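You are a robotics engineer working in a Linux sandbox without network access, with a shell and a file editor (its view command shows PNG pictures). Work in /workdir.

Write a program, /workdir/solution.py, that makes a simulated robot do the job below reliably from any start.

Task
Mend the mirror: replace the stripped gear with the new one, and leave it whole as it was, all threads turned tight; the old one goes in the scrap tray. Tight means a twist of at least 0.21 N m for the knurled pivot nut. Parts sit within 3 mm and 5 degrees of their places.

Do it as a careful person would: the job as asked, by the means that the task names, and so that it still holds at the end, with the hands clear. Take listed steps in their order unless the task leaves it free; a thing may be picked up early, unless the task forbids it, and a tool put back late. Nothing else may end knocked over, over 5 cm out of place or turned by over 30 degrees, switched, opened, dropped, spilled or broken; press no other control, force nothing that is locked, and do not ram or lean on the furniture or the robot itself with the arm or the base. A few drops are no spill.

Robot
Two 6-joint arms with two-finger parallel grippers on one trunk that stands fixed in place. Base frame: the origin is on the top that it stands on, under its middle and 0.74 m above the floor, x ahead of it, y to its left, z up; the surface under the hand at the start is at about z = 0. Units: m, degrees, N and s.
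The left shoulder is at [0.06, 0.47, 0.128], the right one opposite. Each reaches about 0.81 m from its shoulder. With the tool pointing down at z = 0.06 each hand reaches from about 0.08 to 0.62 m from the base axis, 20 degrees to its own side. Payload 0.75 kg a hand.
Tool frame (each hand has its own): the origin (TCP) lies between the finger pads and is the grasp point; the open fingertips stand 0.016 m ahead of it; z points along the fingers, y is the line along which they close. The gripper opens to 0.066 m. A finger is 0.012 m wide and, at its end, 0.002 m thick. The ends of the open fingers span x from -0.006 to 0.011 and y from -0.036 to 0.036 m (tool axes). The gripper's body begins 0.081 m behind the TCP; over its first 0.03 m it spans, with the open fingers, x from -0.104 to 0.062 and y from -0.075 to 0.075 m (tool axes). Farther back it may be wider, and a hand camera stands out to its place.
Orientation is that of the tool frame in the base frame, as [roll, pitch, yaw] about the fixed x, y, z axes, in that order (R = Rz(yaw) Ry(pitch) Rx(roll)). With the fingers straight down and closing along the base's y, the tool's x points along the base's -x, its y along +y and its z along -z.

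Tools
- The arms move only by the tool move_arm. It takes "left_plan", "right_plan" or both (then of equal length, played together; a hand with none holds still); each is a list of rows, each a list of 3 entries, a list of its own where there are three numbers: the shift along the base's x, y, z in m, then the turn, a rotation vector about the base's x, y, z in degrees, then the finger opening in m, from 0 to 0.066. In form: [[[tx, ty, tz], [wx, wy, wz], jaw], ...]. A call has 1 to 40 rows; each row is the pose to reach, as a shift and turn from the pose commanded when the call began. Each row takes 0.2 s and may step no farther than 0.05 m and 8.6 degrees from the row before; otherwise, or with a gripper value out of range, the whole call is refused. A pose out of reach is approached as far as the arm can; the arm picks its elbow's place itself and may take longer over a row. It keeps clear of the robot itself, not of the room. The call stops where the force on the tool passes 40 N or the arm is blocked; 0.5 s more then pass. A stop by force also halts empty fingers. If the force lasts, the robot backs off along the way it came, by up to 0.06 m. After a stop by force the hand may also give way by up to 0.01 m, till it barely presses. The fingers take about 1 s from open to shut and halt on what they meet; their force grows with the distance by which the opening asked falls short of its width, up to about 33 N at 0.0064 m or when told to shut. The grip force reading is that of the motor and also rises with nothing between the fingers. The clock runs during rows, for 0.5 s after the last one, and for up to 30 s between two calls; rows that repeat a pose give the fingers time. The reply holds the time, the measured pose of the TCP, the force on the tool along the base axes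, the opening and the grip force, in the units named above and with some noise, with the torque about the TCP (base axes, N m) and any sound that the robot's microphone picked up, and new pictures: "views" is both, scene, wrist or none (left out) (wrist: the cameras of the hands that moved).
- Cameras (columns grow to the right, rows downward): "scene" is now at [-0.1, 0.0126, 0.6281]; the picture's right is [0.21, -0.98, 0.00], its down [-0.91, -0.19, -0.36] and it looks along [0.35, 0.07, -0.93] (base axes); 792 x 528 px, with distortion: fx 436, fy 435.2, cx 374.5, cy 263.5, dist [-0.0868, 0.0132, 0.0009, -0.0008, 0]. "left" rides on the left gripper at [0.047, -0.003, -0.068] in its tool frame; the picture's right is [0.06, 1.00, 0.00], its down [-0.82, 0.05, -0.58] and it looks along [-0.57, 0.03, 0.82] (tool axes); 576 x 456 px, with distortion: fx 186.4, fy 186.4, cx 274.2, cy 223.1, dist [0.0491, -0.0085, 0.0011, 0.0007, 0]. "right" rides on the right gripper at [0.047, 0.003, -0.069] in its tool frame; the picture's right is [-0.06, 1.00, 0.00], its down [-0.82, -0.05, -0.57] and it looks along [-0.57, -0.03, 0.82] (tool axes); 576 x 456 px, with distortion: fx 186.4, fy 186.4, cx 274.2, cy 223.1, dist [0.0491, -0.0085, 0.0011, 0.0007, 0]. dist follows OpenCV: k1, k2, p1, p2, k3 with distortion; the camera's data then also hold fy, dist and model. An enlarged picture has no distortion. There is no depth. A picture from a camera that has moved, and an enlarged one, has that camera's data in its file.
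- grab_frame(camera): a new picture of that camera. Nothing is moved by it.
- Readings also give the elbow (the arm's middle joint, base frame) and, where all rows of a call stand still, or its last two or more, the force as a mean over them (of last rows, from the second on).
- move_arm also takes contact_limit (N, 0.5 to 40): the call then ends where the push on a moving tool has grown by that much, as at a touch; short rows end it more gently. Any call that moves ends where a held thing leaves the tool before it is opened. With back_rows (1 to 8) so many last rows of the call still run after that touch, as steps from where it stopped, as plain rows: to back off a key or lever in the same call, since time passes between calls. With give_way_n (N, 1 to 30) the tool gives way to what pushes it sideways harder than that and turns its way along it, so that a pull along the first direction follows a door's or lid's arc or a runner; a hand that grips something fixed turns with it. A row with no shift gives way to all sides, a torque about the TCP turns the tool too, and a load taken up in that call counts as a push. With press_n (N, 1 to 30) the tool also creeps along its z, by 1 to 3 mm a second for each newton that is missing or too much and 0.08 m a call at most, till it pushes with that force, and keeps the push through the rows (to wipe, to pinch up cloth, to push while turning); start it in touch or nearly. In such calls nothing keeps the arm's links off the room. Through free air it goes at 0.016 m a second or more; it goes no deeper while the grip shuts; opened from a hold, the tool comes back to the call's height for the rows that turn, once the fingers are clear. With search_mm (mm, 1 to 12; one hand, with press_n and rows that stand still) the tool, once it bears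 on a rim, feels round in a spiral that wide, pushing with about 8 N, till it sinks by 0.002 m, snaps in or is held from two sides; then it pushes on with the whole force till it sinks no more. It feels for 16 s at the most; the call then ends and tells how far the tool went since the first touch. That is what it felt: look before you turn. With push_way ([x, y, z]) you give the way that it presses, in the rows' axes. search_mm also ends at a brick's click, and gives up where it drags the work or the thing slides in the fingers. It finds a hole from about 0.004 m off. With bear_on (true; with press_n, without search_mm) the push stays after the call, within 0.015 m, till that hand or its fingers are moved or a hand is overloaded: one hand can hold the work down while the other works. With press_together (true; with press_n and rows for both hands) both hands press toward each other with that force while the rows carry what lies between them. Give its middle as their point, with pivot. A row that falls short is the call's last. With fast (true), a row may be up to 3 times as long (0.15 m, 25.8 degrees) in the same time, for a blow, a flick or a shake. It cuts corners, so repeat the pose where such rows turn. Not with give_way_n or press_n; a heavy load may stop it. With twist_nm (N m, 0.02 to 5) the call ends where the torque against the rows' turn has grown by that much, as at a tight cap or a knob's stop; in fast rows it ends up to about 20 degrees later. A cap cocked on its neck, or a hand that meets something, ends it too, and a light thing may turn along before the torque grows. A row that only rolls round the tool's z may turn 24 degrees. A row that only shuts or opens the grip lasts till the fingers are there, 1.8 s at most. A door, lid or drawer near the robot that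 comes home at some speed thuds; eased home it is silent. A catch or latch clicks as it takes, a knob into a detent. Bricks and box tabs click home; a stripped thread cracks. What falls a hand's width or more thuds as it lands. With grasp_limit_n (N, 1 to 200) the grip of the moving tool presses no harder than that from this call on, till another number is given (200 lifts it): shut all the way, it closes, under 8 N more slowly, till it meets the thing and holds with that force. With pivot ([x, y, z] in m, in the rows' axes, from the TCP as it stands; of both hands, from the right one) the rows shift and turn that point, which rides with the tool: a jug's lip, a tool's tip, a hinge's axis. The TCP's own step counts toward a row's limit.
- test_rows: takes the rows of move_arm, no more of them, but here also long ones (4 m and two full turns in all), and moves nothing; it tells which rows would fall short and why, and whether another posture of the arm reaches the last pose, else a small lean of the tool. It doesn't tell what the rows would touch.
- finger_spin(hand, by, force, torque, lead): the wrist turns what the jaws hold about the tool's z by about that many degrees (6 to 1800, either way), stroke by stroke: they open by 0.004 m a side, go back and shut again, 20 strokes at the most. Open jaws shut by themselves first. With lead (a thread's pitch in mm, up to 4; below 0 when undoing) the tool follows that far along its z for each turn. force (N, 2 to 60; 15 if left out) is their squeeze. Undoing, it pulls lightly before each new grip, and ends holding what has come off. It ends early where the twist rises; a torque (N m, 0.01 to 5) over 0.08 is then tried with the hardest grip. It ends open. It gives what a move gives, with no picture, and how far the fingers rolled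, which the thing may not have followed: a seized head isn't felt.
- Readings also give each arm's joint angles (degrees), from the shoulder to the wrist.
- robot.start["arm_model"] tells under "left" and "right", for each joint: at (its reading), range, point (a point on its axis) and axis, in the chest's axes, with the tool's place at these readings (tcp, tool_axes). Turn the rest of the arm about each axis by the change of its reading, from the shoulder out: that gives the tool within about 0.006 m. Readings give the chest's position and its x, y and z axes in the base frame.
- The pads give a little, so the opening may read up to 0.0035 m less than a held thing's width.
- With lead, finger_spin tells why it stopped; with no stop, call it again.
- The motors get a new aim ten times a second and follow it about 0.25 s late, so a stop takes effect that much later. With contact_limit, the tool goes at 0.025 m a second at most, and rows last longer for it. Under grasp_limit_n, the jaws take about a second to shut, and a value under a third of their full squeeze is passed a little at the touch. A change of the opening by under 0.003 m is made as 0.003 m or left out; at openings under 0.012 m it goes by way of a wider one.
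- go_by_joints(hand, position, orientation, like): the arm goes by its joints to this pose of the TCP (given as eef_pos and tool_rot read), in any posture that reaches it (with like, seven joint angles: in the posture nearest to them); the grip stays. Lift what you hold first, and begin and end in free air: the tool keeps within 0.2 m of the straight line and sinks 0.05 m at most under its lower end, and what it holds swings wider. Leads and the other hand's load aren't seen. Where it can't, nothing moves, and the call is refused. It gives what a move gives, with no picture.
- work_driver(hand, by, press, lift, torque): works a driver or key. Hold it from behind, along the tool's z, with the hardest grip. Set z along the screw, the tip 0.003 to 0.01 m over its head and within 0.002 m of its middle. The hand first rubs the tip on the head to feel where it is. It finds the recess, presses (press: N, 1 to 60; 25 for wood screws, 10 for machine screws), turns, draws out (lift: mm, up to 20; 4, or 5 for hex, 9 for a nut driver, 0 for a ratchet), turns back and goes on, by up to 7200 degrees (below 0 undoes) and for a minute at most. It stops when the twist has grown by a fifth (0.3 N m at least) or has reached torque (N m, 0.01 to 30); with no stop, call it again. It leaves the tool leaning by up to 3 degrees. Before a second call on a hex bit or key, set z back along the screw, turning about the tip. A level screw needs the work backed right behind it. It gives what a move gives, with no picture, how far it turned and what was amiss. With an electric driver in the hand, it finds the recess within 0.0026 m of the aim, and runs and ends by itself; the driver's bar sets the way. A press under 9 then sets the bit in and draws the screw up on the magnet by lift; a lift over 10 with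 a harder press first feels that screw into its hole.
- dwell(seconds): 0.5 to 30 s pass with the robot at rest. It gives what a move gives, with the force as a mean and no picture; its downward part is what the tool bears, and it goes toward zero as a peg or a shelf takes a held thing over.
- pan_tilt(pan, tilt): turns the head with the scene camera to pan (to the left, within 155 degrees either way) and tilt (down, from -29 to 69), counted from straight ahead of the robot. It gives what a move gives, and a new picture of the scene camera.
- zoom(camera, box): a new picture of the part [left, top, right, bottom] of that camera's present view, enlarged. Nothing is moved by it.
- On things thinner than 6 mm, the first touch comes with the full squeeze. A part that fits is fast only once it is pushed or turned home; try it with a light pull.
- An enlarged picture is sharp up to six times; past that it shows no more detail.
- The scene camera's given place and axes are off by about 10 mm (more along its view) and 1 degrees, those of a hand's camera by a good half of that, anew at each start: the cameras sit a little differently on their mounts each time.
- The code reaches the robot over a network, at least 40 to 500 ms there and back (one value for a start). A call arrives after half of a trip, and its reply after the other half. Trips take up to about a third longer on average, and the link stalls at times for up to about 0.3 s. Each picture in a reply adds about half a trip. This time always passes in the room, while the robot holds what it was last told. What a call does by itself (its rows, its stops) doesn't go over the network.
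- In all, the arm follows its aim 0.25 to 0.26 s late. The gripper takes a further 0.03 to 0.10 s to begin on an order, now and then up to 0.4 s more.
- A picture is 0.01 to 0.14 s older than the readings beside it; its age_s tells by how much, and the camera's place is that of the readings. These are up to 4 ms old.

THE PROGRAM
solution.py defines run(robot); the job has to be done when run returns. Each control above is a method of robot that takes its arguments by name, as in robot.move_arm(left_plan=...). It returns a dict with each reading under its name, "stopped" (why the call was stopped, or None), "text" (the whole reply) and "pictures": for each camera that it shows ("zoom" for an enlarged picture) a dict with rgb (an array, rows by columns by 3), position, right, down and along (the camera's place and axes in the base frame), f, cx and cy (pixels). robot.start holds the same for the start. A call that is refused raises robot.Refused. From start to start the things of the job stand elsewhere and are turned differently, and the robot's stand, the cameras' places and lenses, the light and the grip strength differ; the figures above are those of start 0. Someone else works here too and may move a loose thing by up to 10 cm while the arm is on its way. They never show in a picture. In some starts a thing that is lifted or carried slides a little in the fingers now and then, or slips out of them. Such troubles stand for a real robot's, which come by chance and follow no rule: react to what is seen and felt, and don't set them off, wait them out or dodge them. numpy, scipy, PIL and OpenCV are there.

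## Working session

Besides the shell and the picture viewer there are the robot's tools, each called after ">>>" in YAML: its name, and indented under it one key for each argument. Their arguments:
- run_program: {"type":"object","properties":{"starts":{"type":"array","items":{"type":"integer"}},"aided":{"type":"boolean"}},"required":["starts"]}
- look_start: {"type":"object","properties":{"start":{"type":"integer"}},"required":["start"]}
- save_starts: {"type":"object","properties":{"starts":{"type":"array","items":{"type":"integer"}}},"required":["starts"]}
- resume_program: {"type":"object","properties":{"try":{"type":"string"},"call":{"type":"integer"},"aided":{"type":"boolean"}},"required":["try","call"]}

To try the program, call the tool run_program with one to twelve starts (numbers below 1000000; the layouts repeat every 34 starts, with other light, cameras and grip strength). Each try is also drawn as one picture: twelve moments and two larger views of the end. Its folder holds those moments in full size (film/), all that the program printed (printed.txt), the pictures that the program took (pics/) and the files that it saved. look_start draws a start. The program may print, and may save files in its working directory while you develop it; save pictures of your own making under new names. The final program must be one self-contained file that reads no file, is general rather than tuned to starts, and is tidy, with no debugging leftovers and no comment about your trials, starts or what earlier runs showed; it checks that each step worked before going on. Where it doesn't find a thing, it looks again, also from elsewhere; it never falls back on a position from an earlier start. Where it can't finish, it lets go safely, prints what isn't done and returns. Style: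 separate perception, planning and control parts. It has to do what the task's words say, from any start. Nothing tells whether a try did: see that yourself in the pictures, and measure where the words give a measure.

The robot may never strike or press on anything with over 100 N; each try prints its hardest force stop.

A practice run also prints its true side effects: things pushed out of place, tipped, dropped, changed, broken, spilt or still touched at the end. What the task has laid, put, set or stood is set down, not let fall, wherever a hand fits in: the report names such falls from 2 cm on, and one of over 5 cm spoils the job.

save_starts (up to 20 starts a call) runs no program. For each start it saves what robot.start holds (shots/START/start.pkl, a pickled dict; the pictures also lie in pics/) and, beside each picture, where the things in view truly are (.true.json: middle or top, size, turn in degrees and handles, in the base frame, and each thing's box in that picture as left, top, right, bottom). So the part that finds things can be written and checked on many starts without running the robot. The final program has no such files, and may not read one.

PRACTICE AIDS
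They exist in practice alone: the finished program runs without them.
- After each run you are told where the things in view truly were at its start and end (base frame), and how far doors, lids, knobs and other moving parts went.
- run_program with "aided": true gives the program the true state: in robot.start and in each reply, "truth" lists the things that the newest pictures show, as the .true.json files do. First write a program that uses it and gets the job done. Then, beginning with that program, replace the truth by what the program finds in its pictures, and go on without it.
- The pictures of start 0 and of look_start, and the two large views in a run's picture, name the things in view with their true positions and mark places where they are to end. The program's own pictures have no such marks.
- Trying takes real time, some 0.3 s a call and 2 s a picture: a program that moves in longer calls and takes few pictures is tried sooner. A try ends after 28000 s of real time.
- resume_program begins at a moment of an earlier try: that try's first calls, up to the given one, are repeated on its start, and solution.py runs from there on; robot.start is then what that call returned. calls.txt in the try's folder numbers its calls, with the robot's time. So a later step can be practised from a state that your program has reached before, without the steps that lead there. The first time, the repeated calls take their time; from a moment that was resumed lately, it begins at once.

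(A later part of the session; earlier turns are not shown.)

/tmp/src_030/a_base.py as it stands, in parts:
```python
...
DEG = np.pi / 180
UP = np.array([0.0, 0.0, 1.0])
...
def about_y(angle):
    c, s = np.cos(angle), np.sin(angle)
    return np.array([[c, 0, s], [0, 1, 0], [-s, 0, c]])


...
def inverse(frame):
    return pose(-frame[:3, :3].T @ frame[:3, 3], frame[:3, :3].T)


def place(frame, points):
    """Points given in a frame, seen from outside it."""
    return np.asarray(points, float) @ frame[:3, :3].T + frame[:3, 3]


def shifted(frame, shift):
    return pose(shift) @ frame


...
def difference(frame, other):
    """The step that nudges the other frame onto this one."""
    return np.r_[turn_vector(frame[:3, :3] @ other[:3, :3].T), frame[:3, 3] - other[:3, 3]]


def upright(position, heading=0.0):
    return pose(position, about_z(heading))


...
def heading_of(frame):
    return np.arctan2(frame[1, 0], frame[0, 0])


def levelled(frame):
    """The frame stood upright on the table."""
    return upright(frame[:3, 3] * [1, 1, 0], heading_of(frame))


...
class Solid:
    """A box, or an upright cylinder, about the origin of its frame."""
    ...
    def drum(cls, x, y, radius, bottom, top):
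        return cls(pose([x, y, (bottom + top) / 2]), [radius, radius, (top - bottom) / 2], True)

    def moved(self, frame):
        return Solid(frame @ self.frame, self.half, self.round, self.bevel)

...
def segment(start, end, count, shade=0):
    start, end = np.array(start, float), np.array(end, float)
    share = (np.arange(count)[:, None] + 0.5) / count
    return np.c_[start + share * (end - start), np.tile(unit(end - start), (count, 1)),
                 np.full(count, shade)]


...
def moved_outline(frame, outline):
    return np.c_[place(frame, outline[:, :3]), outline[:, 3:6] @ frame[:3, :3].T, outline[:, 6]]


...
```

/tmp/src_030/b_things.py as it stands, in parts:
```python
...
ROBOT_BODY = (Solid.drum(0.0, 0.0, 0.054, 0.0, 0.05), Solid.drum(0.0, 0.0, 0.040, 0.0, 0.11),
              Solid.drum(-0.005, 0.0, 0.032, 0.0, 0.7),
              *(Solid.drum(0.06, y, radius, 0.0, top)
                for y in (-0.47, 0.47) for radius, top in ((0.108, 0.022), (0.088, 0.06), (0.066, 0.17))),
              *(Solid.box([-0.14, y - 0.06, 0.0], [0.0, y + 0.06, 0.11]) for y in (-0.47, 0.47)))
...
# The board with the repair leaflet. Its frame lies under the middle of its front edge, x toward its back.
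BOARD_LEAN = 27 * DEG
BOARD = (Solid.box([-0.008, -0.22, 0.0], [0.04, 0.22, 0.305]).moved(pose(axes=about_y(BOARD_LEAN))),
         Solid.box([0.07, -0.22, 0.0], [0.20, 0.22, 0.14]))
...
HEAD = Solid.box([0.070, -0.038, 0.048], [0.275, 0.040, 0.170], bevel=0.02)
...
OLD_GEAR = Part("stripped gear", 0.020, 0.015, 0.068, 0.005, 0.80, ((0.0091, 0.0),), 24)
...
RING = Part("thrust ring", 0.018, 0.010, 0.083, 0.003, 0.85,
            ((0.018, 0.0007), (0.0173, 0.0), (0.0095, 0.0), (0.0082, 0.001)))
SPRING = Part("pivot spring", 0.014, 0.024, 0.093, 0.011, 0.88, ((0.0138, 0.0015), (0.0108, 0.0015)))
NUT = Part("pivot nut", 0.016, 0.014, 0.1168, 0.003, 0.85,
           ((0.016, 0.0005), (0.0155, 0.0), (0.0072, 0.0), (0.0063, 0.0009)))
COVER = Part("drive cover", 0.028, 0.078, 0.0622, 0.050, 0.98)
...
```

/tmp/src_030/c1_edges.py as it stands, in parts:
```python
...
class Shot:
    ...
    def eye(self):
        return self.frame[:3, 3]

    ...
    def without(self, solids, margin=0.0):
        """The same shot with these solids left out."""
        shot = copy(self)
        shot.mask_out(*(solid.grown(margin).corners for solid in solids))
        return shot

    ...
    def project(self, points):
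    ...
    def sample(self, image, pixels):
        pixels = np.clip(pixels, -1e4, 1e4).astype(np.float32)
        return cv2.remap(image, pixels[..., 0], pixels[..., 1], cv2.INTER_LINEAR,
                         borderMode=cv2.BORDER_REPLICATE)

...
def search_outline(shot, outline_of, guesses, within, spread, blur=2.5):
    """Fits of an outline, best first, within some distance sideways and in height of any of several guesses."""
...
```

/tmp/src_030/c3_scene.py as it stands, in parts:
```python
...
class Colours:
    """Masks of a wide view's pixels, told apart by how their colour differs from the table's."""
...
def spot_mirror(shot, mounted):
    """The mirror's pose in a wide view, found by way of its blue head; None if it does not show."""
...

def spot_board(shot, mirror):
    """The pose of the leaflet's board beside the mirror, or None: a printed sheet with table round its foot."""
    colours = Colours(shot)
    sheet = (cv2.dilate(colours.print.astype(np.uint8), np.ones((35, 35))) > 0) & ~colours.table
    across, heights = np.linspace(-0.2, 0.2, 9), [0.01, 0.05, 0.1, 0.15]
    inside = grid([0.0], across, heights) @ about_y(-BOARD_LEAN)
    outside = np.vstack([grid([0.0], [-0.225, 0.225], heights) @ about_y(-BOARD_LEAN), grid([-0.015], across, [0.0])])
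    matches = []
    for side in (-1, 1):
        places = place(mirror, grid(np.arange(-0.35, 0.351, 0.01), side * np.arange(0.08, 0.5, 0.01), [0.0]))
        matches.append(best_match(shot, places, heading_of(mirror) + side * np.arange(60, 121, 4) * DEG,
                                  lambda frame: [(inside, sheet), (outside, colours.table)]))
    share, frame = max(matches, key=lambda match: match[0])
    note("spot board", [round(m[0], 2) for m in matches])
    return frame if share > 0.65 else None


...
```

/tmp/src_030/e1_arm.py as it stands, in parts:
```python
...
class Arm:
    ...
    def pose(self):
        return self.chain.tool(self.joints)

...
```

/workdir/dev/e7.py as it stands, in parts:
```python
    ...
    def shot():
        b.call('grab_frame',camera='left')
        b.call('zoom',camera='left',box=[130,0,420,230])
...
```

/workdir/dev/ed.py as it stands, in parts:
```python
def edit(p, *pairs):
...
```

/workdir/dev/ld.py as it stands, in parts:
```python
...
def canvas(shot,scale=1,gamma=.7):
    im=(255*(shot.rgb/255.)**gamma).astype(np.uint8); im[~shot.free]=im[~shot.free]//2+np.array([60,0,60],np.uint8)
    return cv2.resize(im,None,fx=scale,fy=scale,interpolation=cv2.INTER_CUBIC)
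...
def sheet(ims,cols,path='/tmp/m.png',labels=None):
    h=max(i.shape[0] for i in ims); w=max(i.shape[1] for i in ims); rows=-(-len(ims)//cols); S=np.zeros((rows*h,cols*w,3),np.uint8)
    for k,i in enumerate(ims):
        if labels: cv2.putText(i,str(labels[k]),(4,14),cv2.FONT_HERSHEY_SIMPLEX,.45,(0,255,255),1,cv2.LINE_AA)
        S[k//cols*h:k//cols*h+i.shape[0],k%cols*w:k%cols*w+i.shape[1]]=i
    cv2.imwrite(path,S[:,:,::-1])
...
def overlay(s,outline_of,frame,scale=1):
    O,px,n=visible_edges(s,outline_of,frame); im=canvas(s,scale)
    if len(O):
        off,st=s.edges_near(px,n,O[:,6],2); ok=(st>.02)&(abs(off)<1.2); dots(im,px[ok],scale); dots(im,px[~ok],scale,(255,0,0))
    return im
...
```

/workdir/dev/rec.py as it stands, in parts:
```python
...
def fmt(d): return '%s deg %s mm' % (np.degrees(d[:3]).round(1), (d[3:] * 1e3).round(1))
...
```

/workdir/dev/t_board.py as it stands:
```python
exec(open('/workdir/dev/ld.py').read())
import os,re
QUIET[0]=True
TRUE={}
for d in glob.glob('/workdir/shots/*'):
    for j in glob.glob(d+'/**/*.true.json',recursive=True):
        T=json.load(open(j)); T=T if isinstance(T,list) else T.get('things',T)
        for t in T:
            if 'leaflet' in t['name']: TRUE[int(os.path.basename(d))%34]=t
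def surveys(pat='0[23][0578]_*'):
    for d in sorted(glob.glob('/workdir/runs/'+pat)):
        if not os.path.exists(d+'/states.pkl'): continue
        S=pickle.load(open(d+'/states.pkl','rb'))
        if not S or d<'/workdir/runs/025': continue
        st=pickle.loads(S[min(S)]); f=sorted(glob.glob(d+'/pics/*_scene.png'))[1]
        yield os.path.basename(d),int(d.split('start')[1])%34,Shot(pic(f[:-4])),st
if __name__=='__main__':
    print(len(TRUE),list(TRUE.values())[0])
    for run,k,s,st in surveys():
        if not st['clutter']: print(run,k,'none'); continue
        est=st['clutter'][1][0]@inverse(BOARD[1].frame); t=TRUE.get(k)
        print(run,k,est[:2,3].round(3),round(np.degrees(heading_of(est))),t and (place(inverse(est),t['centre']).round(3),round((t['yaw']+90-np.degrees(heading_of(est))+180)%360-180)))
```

View /tmp/m.png

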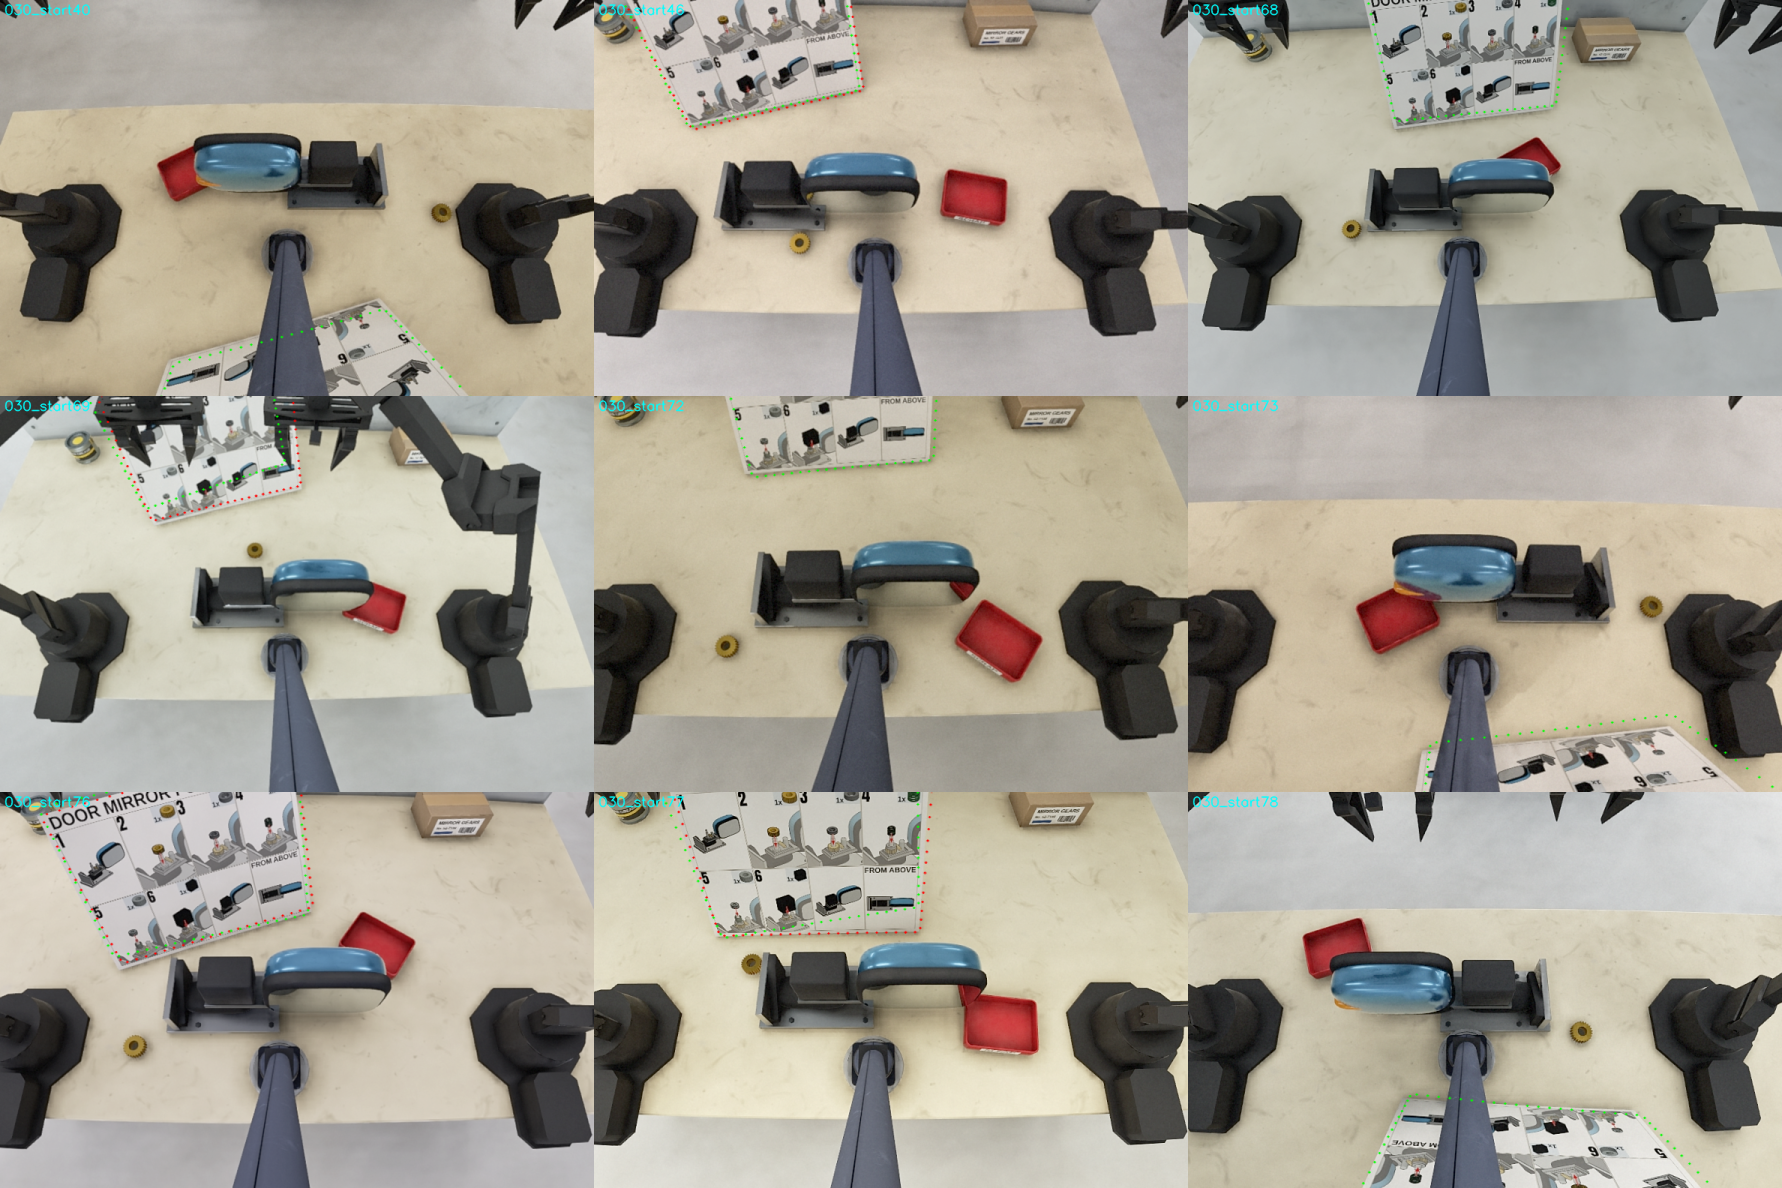

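```bash
cd /workdir && cat > /tmp/t4.py <<'E'
exec(open('/workdir/dev/t_board.py').read().split("if __name__")[0])
def board_outline(eye):
    face=np.vstack([segment([0,-.21,0],[0,.21,0],60),*(segment([0,y,0],[0,y,.2],30) for y in(-.21,.21))])
    return moved_outline(pose(axes=about_y(BOARD_LEAN)),face)
ims=[];lab=[]
for run,k,s,st in surveys('030_*'):
    if run[-2:] not in('46','76','77','78'): continue
    est=st['clutter'][1][0]@inverse(BOARD[1].frame)
    g=[est@upright([0,0,0],a*DEG) for a in range(-12,13,2)]
    f=search_outline(s,board_outline,g,(.06,0),[.01,.01,.05,.02,.02,.005],2.0); print(run,[round(x.support,2) for x in f],fmt(difference(f[0].frame,est)))
    F=f[0].frame@pose(axes=about_y(BOARD_LEAN)); Z,Y=np.meshgrid(np.arange(.31,-.03,-.0006),np.arange(.24,-.24,-.0006),indexing='ij')
    ims.append(s.sample(canvas(s),s.project(place(F,np.stack([0*Y,Y,Z],-1))))); lab.append(run)
sheet(ims,2,labels=lab)
E
python3 /tmp/t4.py
```

```text
030_start46 [0.97, 0.97, 0.86, 0.86, 0.85, 0.84] [0.09 0.4  0.25] deg [ 5.9 -8.  -3.3] mm
030_start76 [0.86, 0.84, 0.83, 0.56, 0.5, 0.48] [-0.8   0.41  4.78] deg [ -3.6 -12.5 -11.8] mm
030_start77 [0.92, 0.87, 0.87, 0.54, 0.5, 0.46] [ -0.26   0.6  -10.33] deg [-25.2   7.3   0.3] mm
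030_start78 [0.68, 0.67, 0.63, 0.62, 0.6, 0.44] [-0.62 -0.03  8.38] deg [-18.9  33.   -2.6] mm
```

View /tmp/m.png

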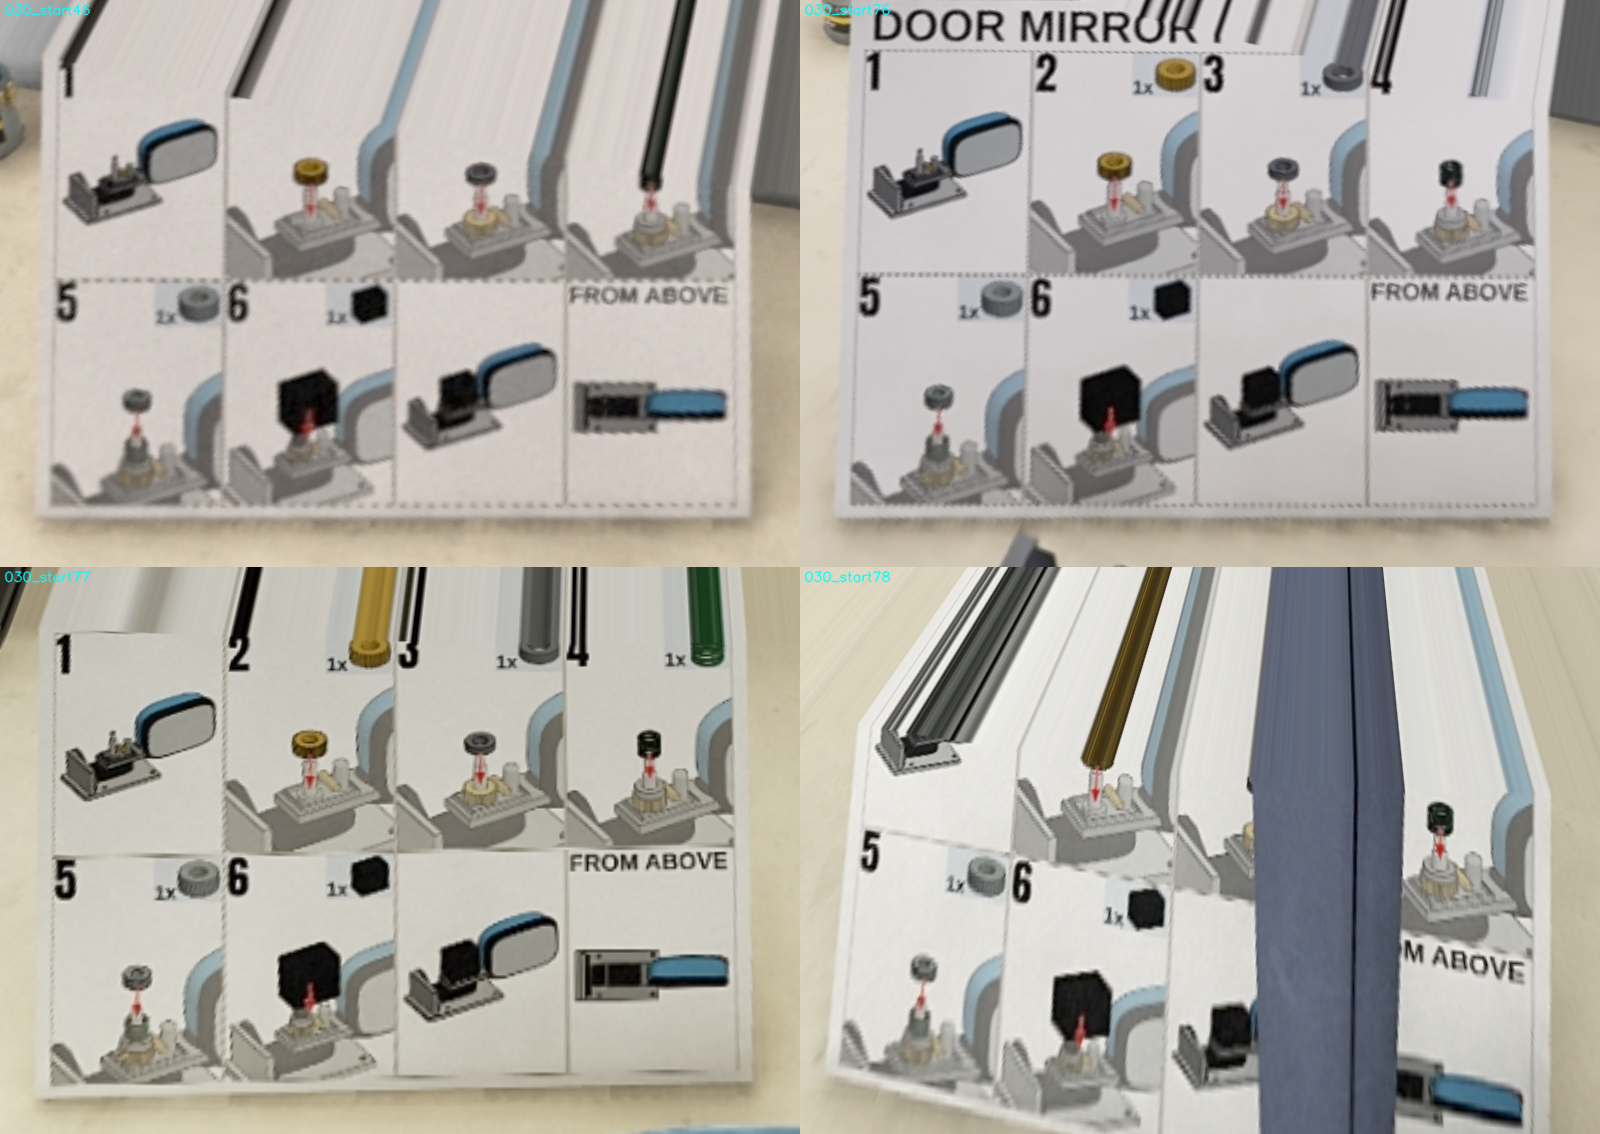

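```bash
cd /workdir && cat > /tmp/t4.py <<'E'
exec(open('/workdir/dev/t_board.py').read().split("if __name__")[0])
LEAN=float(sys.argv[1])*DEG
def board_outline(eye):
    lines=[segment([0,-.21,z],[0,.21,z],n) for z,n in((0,60),(.142,30))]+[segment([0,y,0],[0,y,.25],n) for y,n in((-.21,40),(-.103,15),(0,15),(.103,15),(.21,40))]
    return moved_outline(pose(axes=about_y(LEAN)),np.vstack(lines))
ims=[];lab=[]
for run,k,s,st in surveys(sys.argv[2]):
    t0=time.time(); est=st['clutter'][1][0]@inverse(BOARD[1].frame); s=s.without([*ROBOT_BODY,HEAD.moved(st['mirror'])],.005)
    g=[est@upright([0,0,0],a*DEG) for a in range(-14,15,2)]
    f=search_outline(s,board_outline,g,(.07,0),[.02,.02,.05,.02,.02,.003],2.0); t=TRUE.get(k); e=f[0].frame
    print(run[-7:],k,[round(x.support,2) for x in f[:3]],fmt(difference(inverse(est)@e,np.eye(4))),t and (place(inverse(levelled(e)),t['centre'])[:2].round(3),round((t['yaw']+90-np.degrees(heading_of(e))+180)%360-180)),'%.1fs'%(time.time()-t0))
    ims.append(cv2.resize(overlay(s,board_outline,e),None,fx=.55,fy=.55,interpolation=cv2.INTER_AREA)); lab.append(run)
sheet(ims,4,labels=lab)
E
python3 /tmp/t4.py 29 '030_*'
```

```text
start40 6 [0.75, 0.7, 0.65] [1.56 0.37 1.25] deg [-13.7 -10.2  -0.8] mm None 1.4s
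start46 12 [0.88, 0.88, 0.87] [-0.06 -0.04 -0.15] deg [ 1.8 -8.9 -1.2] mm (array([0.087, 0.002]), 1) 0.9s
start68 0 [0.86, 0.86, 0.85] [0.78 1.05 2.49] deg [-10.4   5.2  -8.9] mm None 0.9s
start69 1 [0.73, 0.47, 0.45] [ 0.19  0.36 -5.64] deg [-79.5 -10.   -8.6] mm (array([0.105, 0.   ]), -1) 0.7s
start70 2 [0.81, 0.79, 0.79] [-1.37  0.59 -3.3 ] deg [ 13.3 -11.9  -5. ] mm (array([0.079, 0.026]), 0) 1.3s
start71 3 [0.87, 0.87, 0.87] [0.48 0.48 2.34] deg [-16.6 -18.1  -2.8] mm None 0.8s
start72 4 [0.92, 0.91, 0.9] [ 0.73 -1.68 -1.17] deg [-2.8 13.2  8.6] mm None 1.0s
start73 5 [0.84, 0.83, 0.65] [ 0.77 -1.25 -1.05] deg [ 14.3 -14.    1.3] mm None 1.7s
start75 7 [0.92, 0.92, 0.92] [ 0.79 -0.03  2.61] deg [-2.8 -2.2 -3.3] mm (array([ 0.1  , -0.016]), -2) 0.8s
start76 8 [0.83, 0.82, 0.81] [-1.07  0.06  4.46] deg [ -8.3 -11.2  -9. ] mm (array([ 0.102, -0.005]), 0) 1.2s
start77 9 [0.86, 0.81, 0.81] [-0.56  0.25 -9.43] deg [-26.2  10.4  -1. ] mm (array([ 0.096, -0.002]), 0) 1.2s
start78 10 [0.85, 0.83, 0.83] [-0.2   1.52  2.45] deg [  0.1 -14.6  -2.7] mm None 1.5s
```

```bash
cd /workdir && python3 /tmp/t4.py 29 '02[578]_*' | awk '{print $1,$3,$4,$5,$(NF-3),$(NF-2),$(NF-1)}' | sed 's/(array(//' | paste - - | cut -c1-150
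```

```text
_start1 [0.91, 0.91, 0.91] 0.01 ]), 1)	start11 [0.56, 0.53, 0.53] 1.2] mm None
start13 [0.92, 0.9, 0.89] [0.092, 0.008]), 2)	start15 [0.92, 0.9, 0.89] 0.075, -0.008]), 1)
_start2 [0.88, 0.87, 0.87] 0.101, -0.016]), 0)	_start3 [0.91, 0.91, 0.9] -2.2] mm None
_start4 [0.78, 0.78, 0.7] -13.1] mm None	_start5 [0.78, 0.61, 0.56] 2.2] mm None
_start6 [0.78, 0.64, 0.55] -1.1] mm None	_start7 [0.75, 0.75, 0.75] 0.106, -0.004]), 1)
_start9 [0.8, 0.8, 0.58] -0. ]), 0)	start10 [0.75, 0.73, 0.56] -2.9] mm None
start11 [0.56, 0.56, 0.54] ] mm None	start12 [0.89, 0.85, 0.84] -0.02 ]), 1)
start14 [0.74, 0.56, 0.56] -0.8] mm None	start16 [0.77, 0.77, 0.76] 1.7] mm None
start17 [0.71, 0.71, 0.63] 6.3] mm None	start18 [0.93, 0.91, 0.89] 0.086, -0.001]), -1)
start19 [0.74, 0.67, 0.54] 6.9] mm None	start37 [0.88, 0.88, 0.88] ] mm None
start42 [0.9, 0.9, 0.89] -0.01 ]), -1)	start52 [0.9, 0.9, 0.88] 0.077, -0.008]), 0)
_start9 [0.68, 0.59, 0.56] [0.094, 0.004]), 3)	start35 [0.85, 0.85, 0.84] [0.097, 0.015]), 0)
start36 [0.84, 0.84, 0.84] [0.081, 0.005]), 0)	start38 [0.88, 0.88, 0.88] -6.7] mm None
start39 [0.57, 0.55, 0.5] -2.4] mm None	start40 [0.76, 0.72, 0.66] -0.7] mm None
start41 [0.91, 0.91, 0.9] 0.094, -0.002]), -2)	start43 [0.92, 0.91, 0.78] , -0.006]), 0)
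start44 [0.66, 0.65, 0.61] -0.8] mm None	start46 [0.9, 0.89, 0.89] [0.087, 0.002]), 1)
start47 [0.91, 0.9, 0.9] 0.094, -0.005]), 0)	start49 [0.9, 0.9, 0.9] [0.079, 0.012]), 1)
start86 [0.92, 0.9, 0.84] 0.083, -0.026]), -1)	
```

```bash
cd /workdir && sed -i "s/^    ims.append(cv2.resize(overlay/    if f[0].support<.755: ims.append(cv2.resize(overlay/" /tmp/t4.py && python3 /tmp/t4.py 29 '02[78]_*' > /dev/null
```

```text
(no output)
```

View /tmp/m.png

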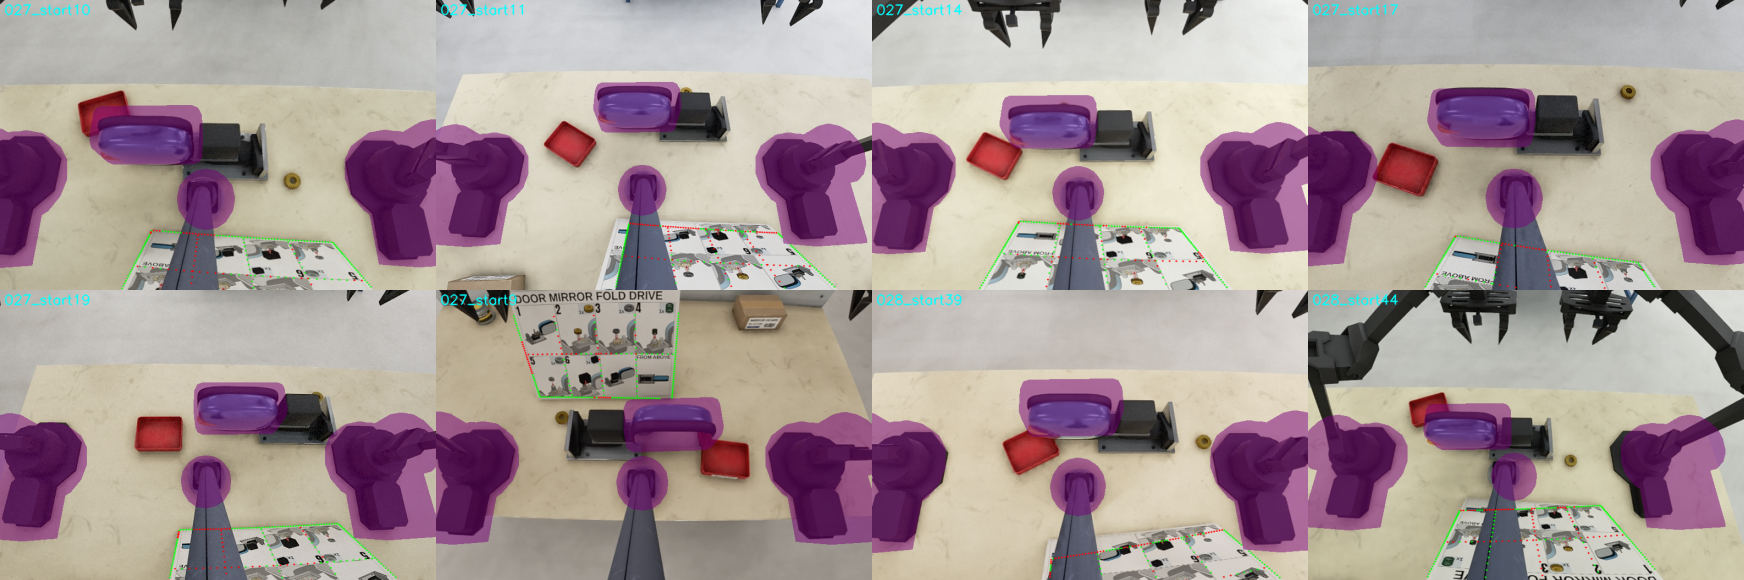

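```bash
cd /workdir && python3 - <<'E'
import sys; sys.path.insert(0,'dev')
from ed import edit
edit('src/b_things.py',("              Solid.drum(-0.005, 0.0, 0.032, 0.0, 0.7),\n","              Solid.drum(-0.005, 0.0, 0.032, 0.0, 0.5), Solid.drum(-0.005, 0.0, 0.032, 0.5, 0.7),\n"),
("BOARD_LEAN = 27 * DEG","BOARD_LEAN = 28 * DEG"))
edit('src/c3_scene.py',('''def spot_board(shot, mirror):''','''def board_outline(eye):
    """The edges of the leaflet and the lines between its panels."""
    across = [segment([0, -0.21, z], [0, 0.21, z], count) for z, count in ((0.0, 60), (0.142, 30))]
    upward = [segment([0, y, 0], [0, y, 0.25], 40 if abs(y) > 0.2 else 15) for y in (-0.21, -0.103, 0, 0.103, 0.21)]
    return moved_outline(pose(axes=about_y(BOARD_LEAN)), np.vstack(across + upward))


def spot_board(shot, mirror):'''),
('''    colours = Colours(shot)
    sheet = (cv2''','''    colours, shot = Colours(shot), shot.without([*ROBOT_BODY, HEAD.moved(mirror)], 0.005)
    sheet = (cv2'''),
('''    return frame if share > 0.65 else None
''','''    if share < 0.65:
        return None
    guesses = [frame @ upright([0, 0, 0], angle) for angle in np.arange(-14, 15, 2) * DEG]
    fit = search_outline(shot, board_outline, guesses, (0.07, 0.0), [0.02, 0.02, 0.05, 0.02, 0.02, 0.003], 2.0)[0]
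    note("board", fit, frame)
    return levelled(fit.frame)
'''))
E
cat > /tmp/t5.py <<'E'
exec(open('/workdir/dev/t_board.py').read().split("if __name__")[0])
R=[]
def note(*a,**k):
    if a[0]=='board': R.append('%.2f'%a[1].support)
    if a[0]=='spot board': R.append(max(a[1]))
ims=[];lab=[]
for run,k,s,st in surveys(sys.argv[1]):
    R.clear(); m=spot_mirror(s,[OLD_GEAR,RING,SPRING,NUT,COVER]); s.frame=shifted(s.frame,-m[2,3]*UP); e=spot_board(s,levelled(m)); t=TRUE.get(k)
    if e is None: print(run,'NONE',R); continue
    e2=shifted(e,(st['mirror']-m)[:3,3]*[1,1,0])
    print(run[-7:],*R,t and ((place(inverse(e2),t['centre'])[:2]*1e3).round().astype(int).tolist(),round((t['yaw']+90-np.degrees(heading_of(e))+180)%360-180)))
    if float(R[1])<.8: ims.append(cv2.resize(overlay(s.without(ROBOT_BODY),board_outline,e),None,fx=.55,fy=.55,interpolation=cv2.INTER_AREA)); lab.append(run)
if ims: sheet(ims,4,sys.argv[2],labels=lab)
E
(python3 /tmp/t5.py '02[57]_*' /tmp/m.png > /tmp/a.txt &); python3 /tmp/t5.py '0[23][80]_*' /tmp/m2.png > /tmp/b.txt; sleep 15; cat /tmp/a.txt /tmp/b.txt | paste - - - | cut -c1-160
```

```text
_start1 0.88 0.88 ([83, -1], 1)	start11 0.83 0.70 None	start13 0.8 0.76 ([79, 8], -2)
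start15 0.82 0.95 ([87, -14], 0)	_start2 0.82 0.91 ([103, -5], 0)	_start3 0.87 0.92 None
_start4 0.89 0.92 None	_start5 0.73 0.69 None	_start6 0.79 0.68 None
_start7 0.88 0.93 ([88, -14], -1)	_start9 0.86 0.86 ([108, 2], 4)	start10 0.82 0.77 None
start11 0.81 0.70 None	start12 0.88 0.89 ([83, -8], 2)	start14 0.79 0.73 None
start16 0.8 0.71 None	start17 0.78 0.73 None	start18 0.85 0.90 ([90, -8], -1)
start19 0.76 0.76 None	start37 0.89 0.93 None	start42 0.87 0.91 ([74, -2], 0)
start52 0.84 0.90 ([90, 2], 1)	_start9 0.85 0.82 ([103, 1], 2)	start35 0.9 0.81 ([80, -6], 0)
start36 0.82 0.81 ([86, 2], -2)	start38 0.9 0.91 None	start39 0.82 0.70 None
start40 0.79 0.76 None	start41 0.87 0.91 ([88, -15], -2)	start43 0.84 0.85 ([96, -13], -1)
start44 0.86 0.61 None	start46 0.89 0.88 ([85, 4], 2)	start47 0.83 0.93 ([93, -3], 1)
start49 0.83 0.94 ([95, -1], 1)	start86 0.84 0.91 ([92, -9], -2)	start40 0.78 0.75 None
start46 0.89 0.88 ([85, 4], 2)	start68 0.88 0.94 None	start69 0.8 0.76 ([89, -9], 0)
start70 0.85 0.78 ([80, 1], -3)	start71 0.86 0.92 None	start72 0.85 0.93 None
start73 0.81 0.84 None	start75 0.87 0.92 ([89, -16], -2)	start76 0.86 0.77 ([75, 1], 0)
start77 0.82 0.82 ([109, -1], 4)	start78 0.83 0.85 None	
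```

```bash
cd /workdir && wc -l src/*.py && cat build.sh
```

```text
   312 src/a_base.py
   154 src/b_things.py
   241 src/c1_edges.py
   232 src/c2_models.py
   142 src/c3_scene.py
    58 src/d1_paths.py
   315 src/d2_plans.py
   197 src/e1_arm.py
   160 src/e2_hand.py
   158 src/f1_lookout.py
   156 src/f2_porter.py
   203 src/f3_fitter.py
   138 src/g_repair.py
  2466 total
#!/bin/sh
# usage: build.sh [extra dev files...]  -> solution.py
cat src/*.py "$@" > solution.py
```

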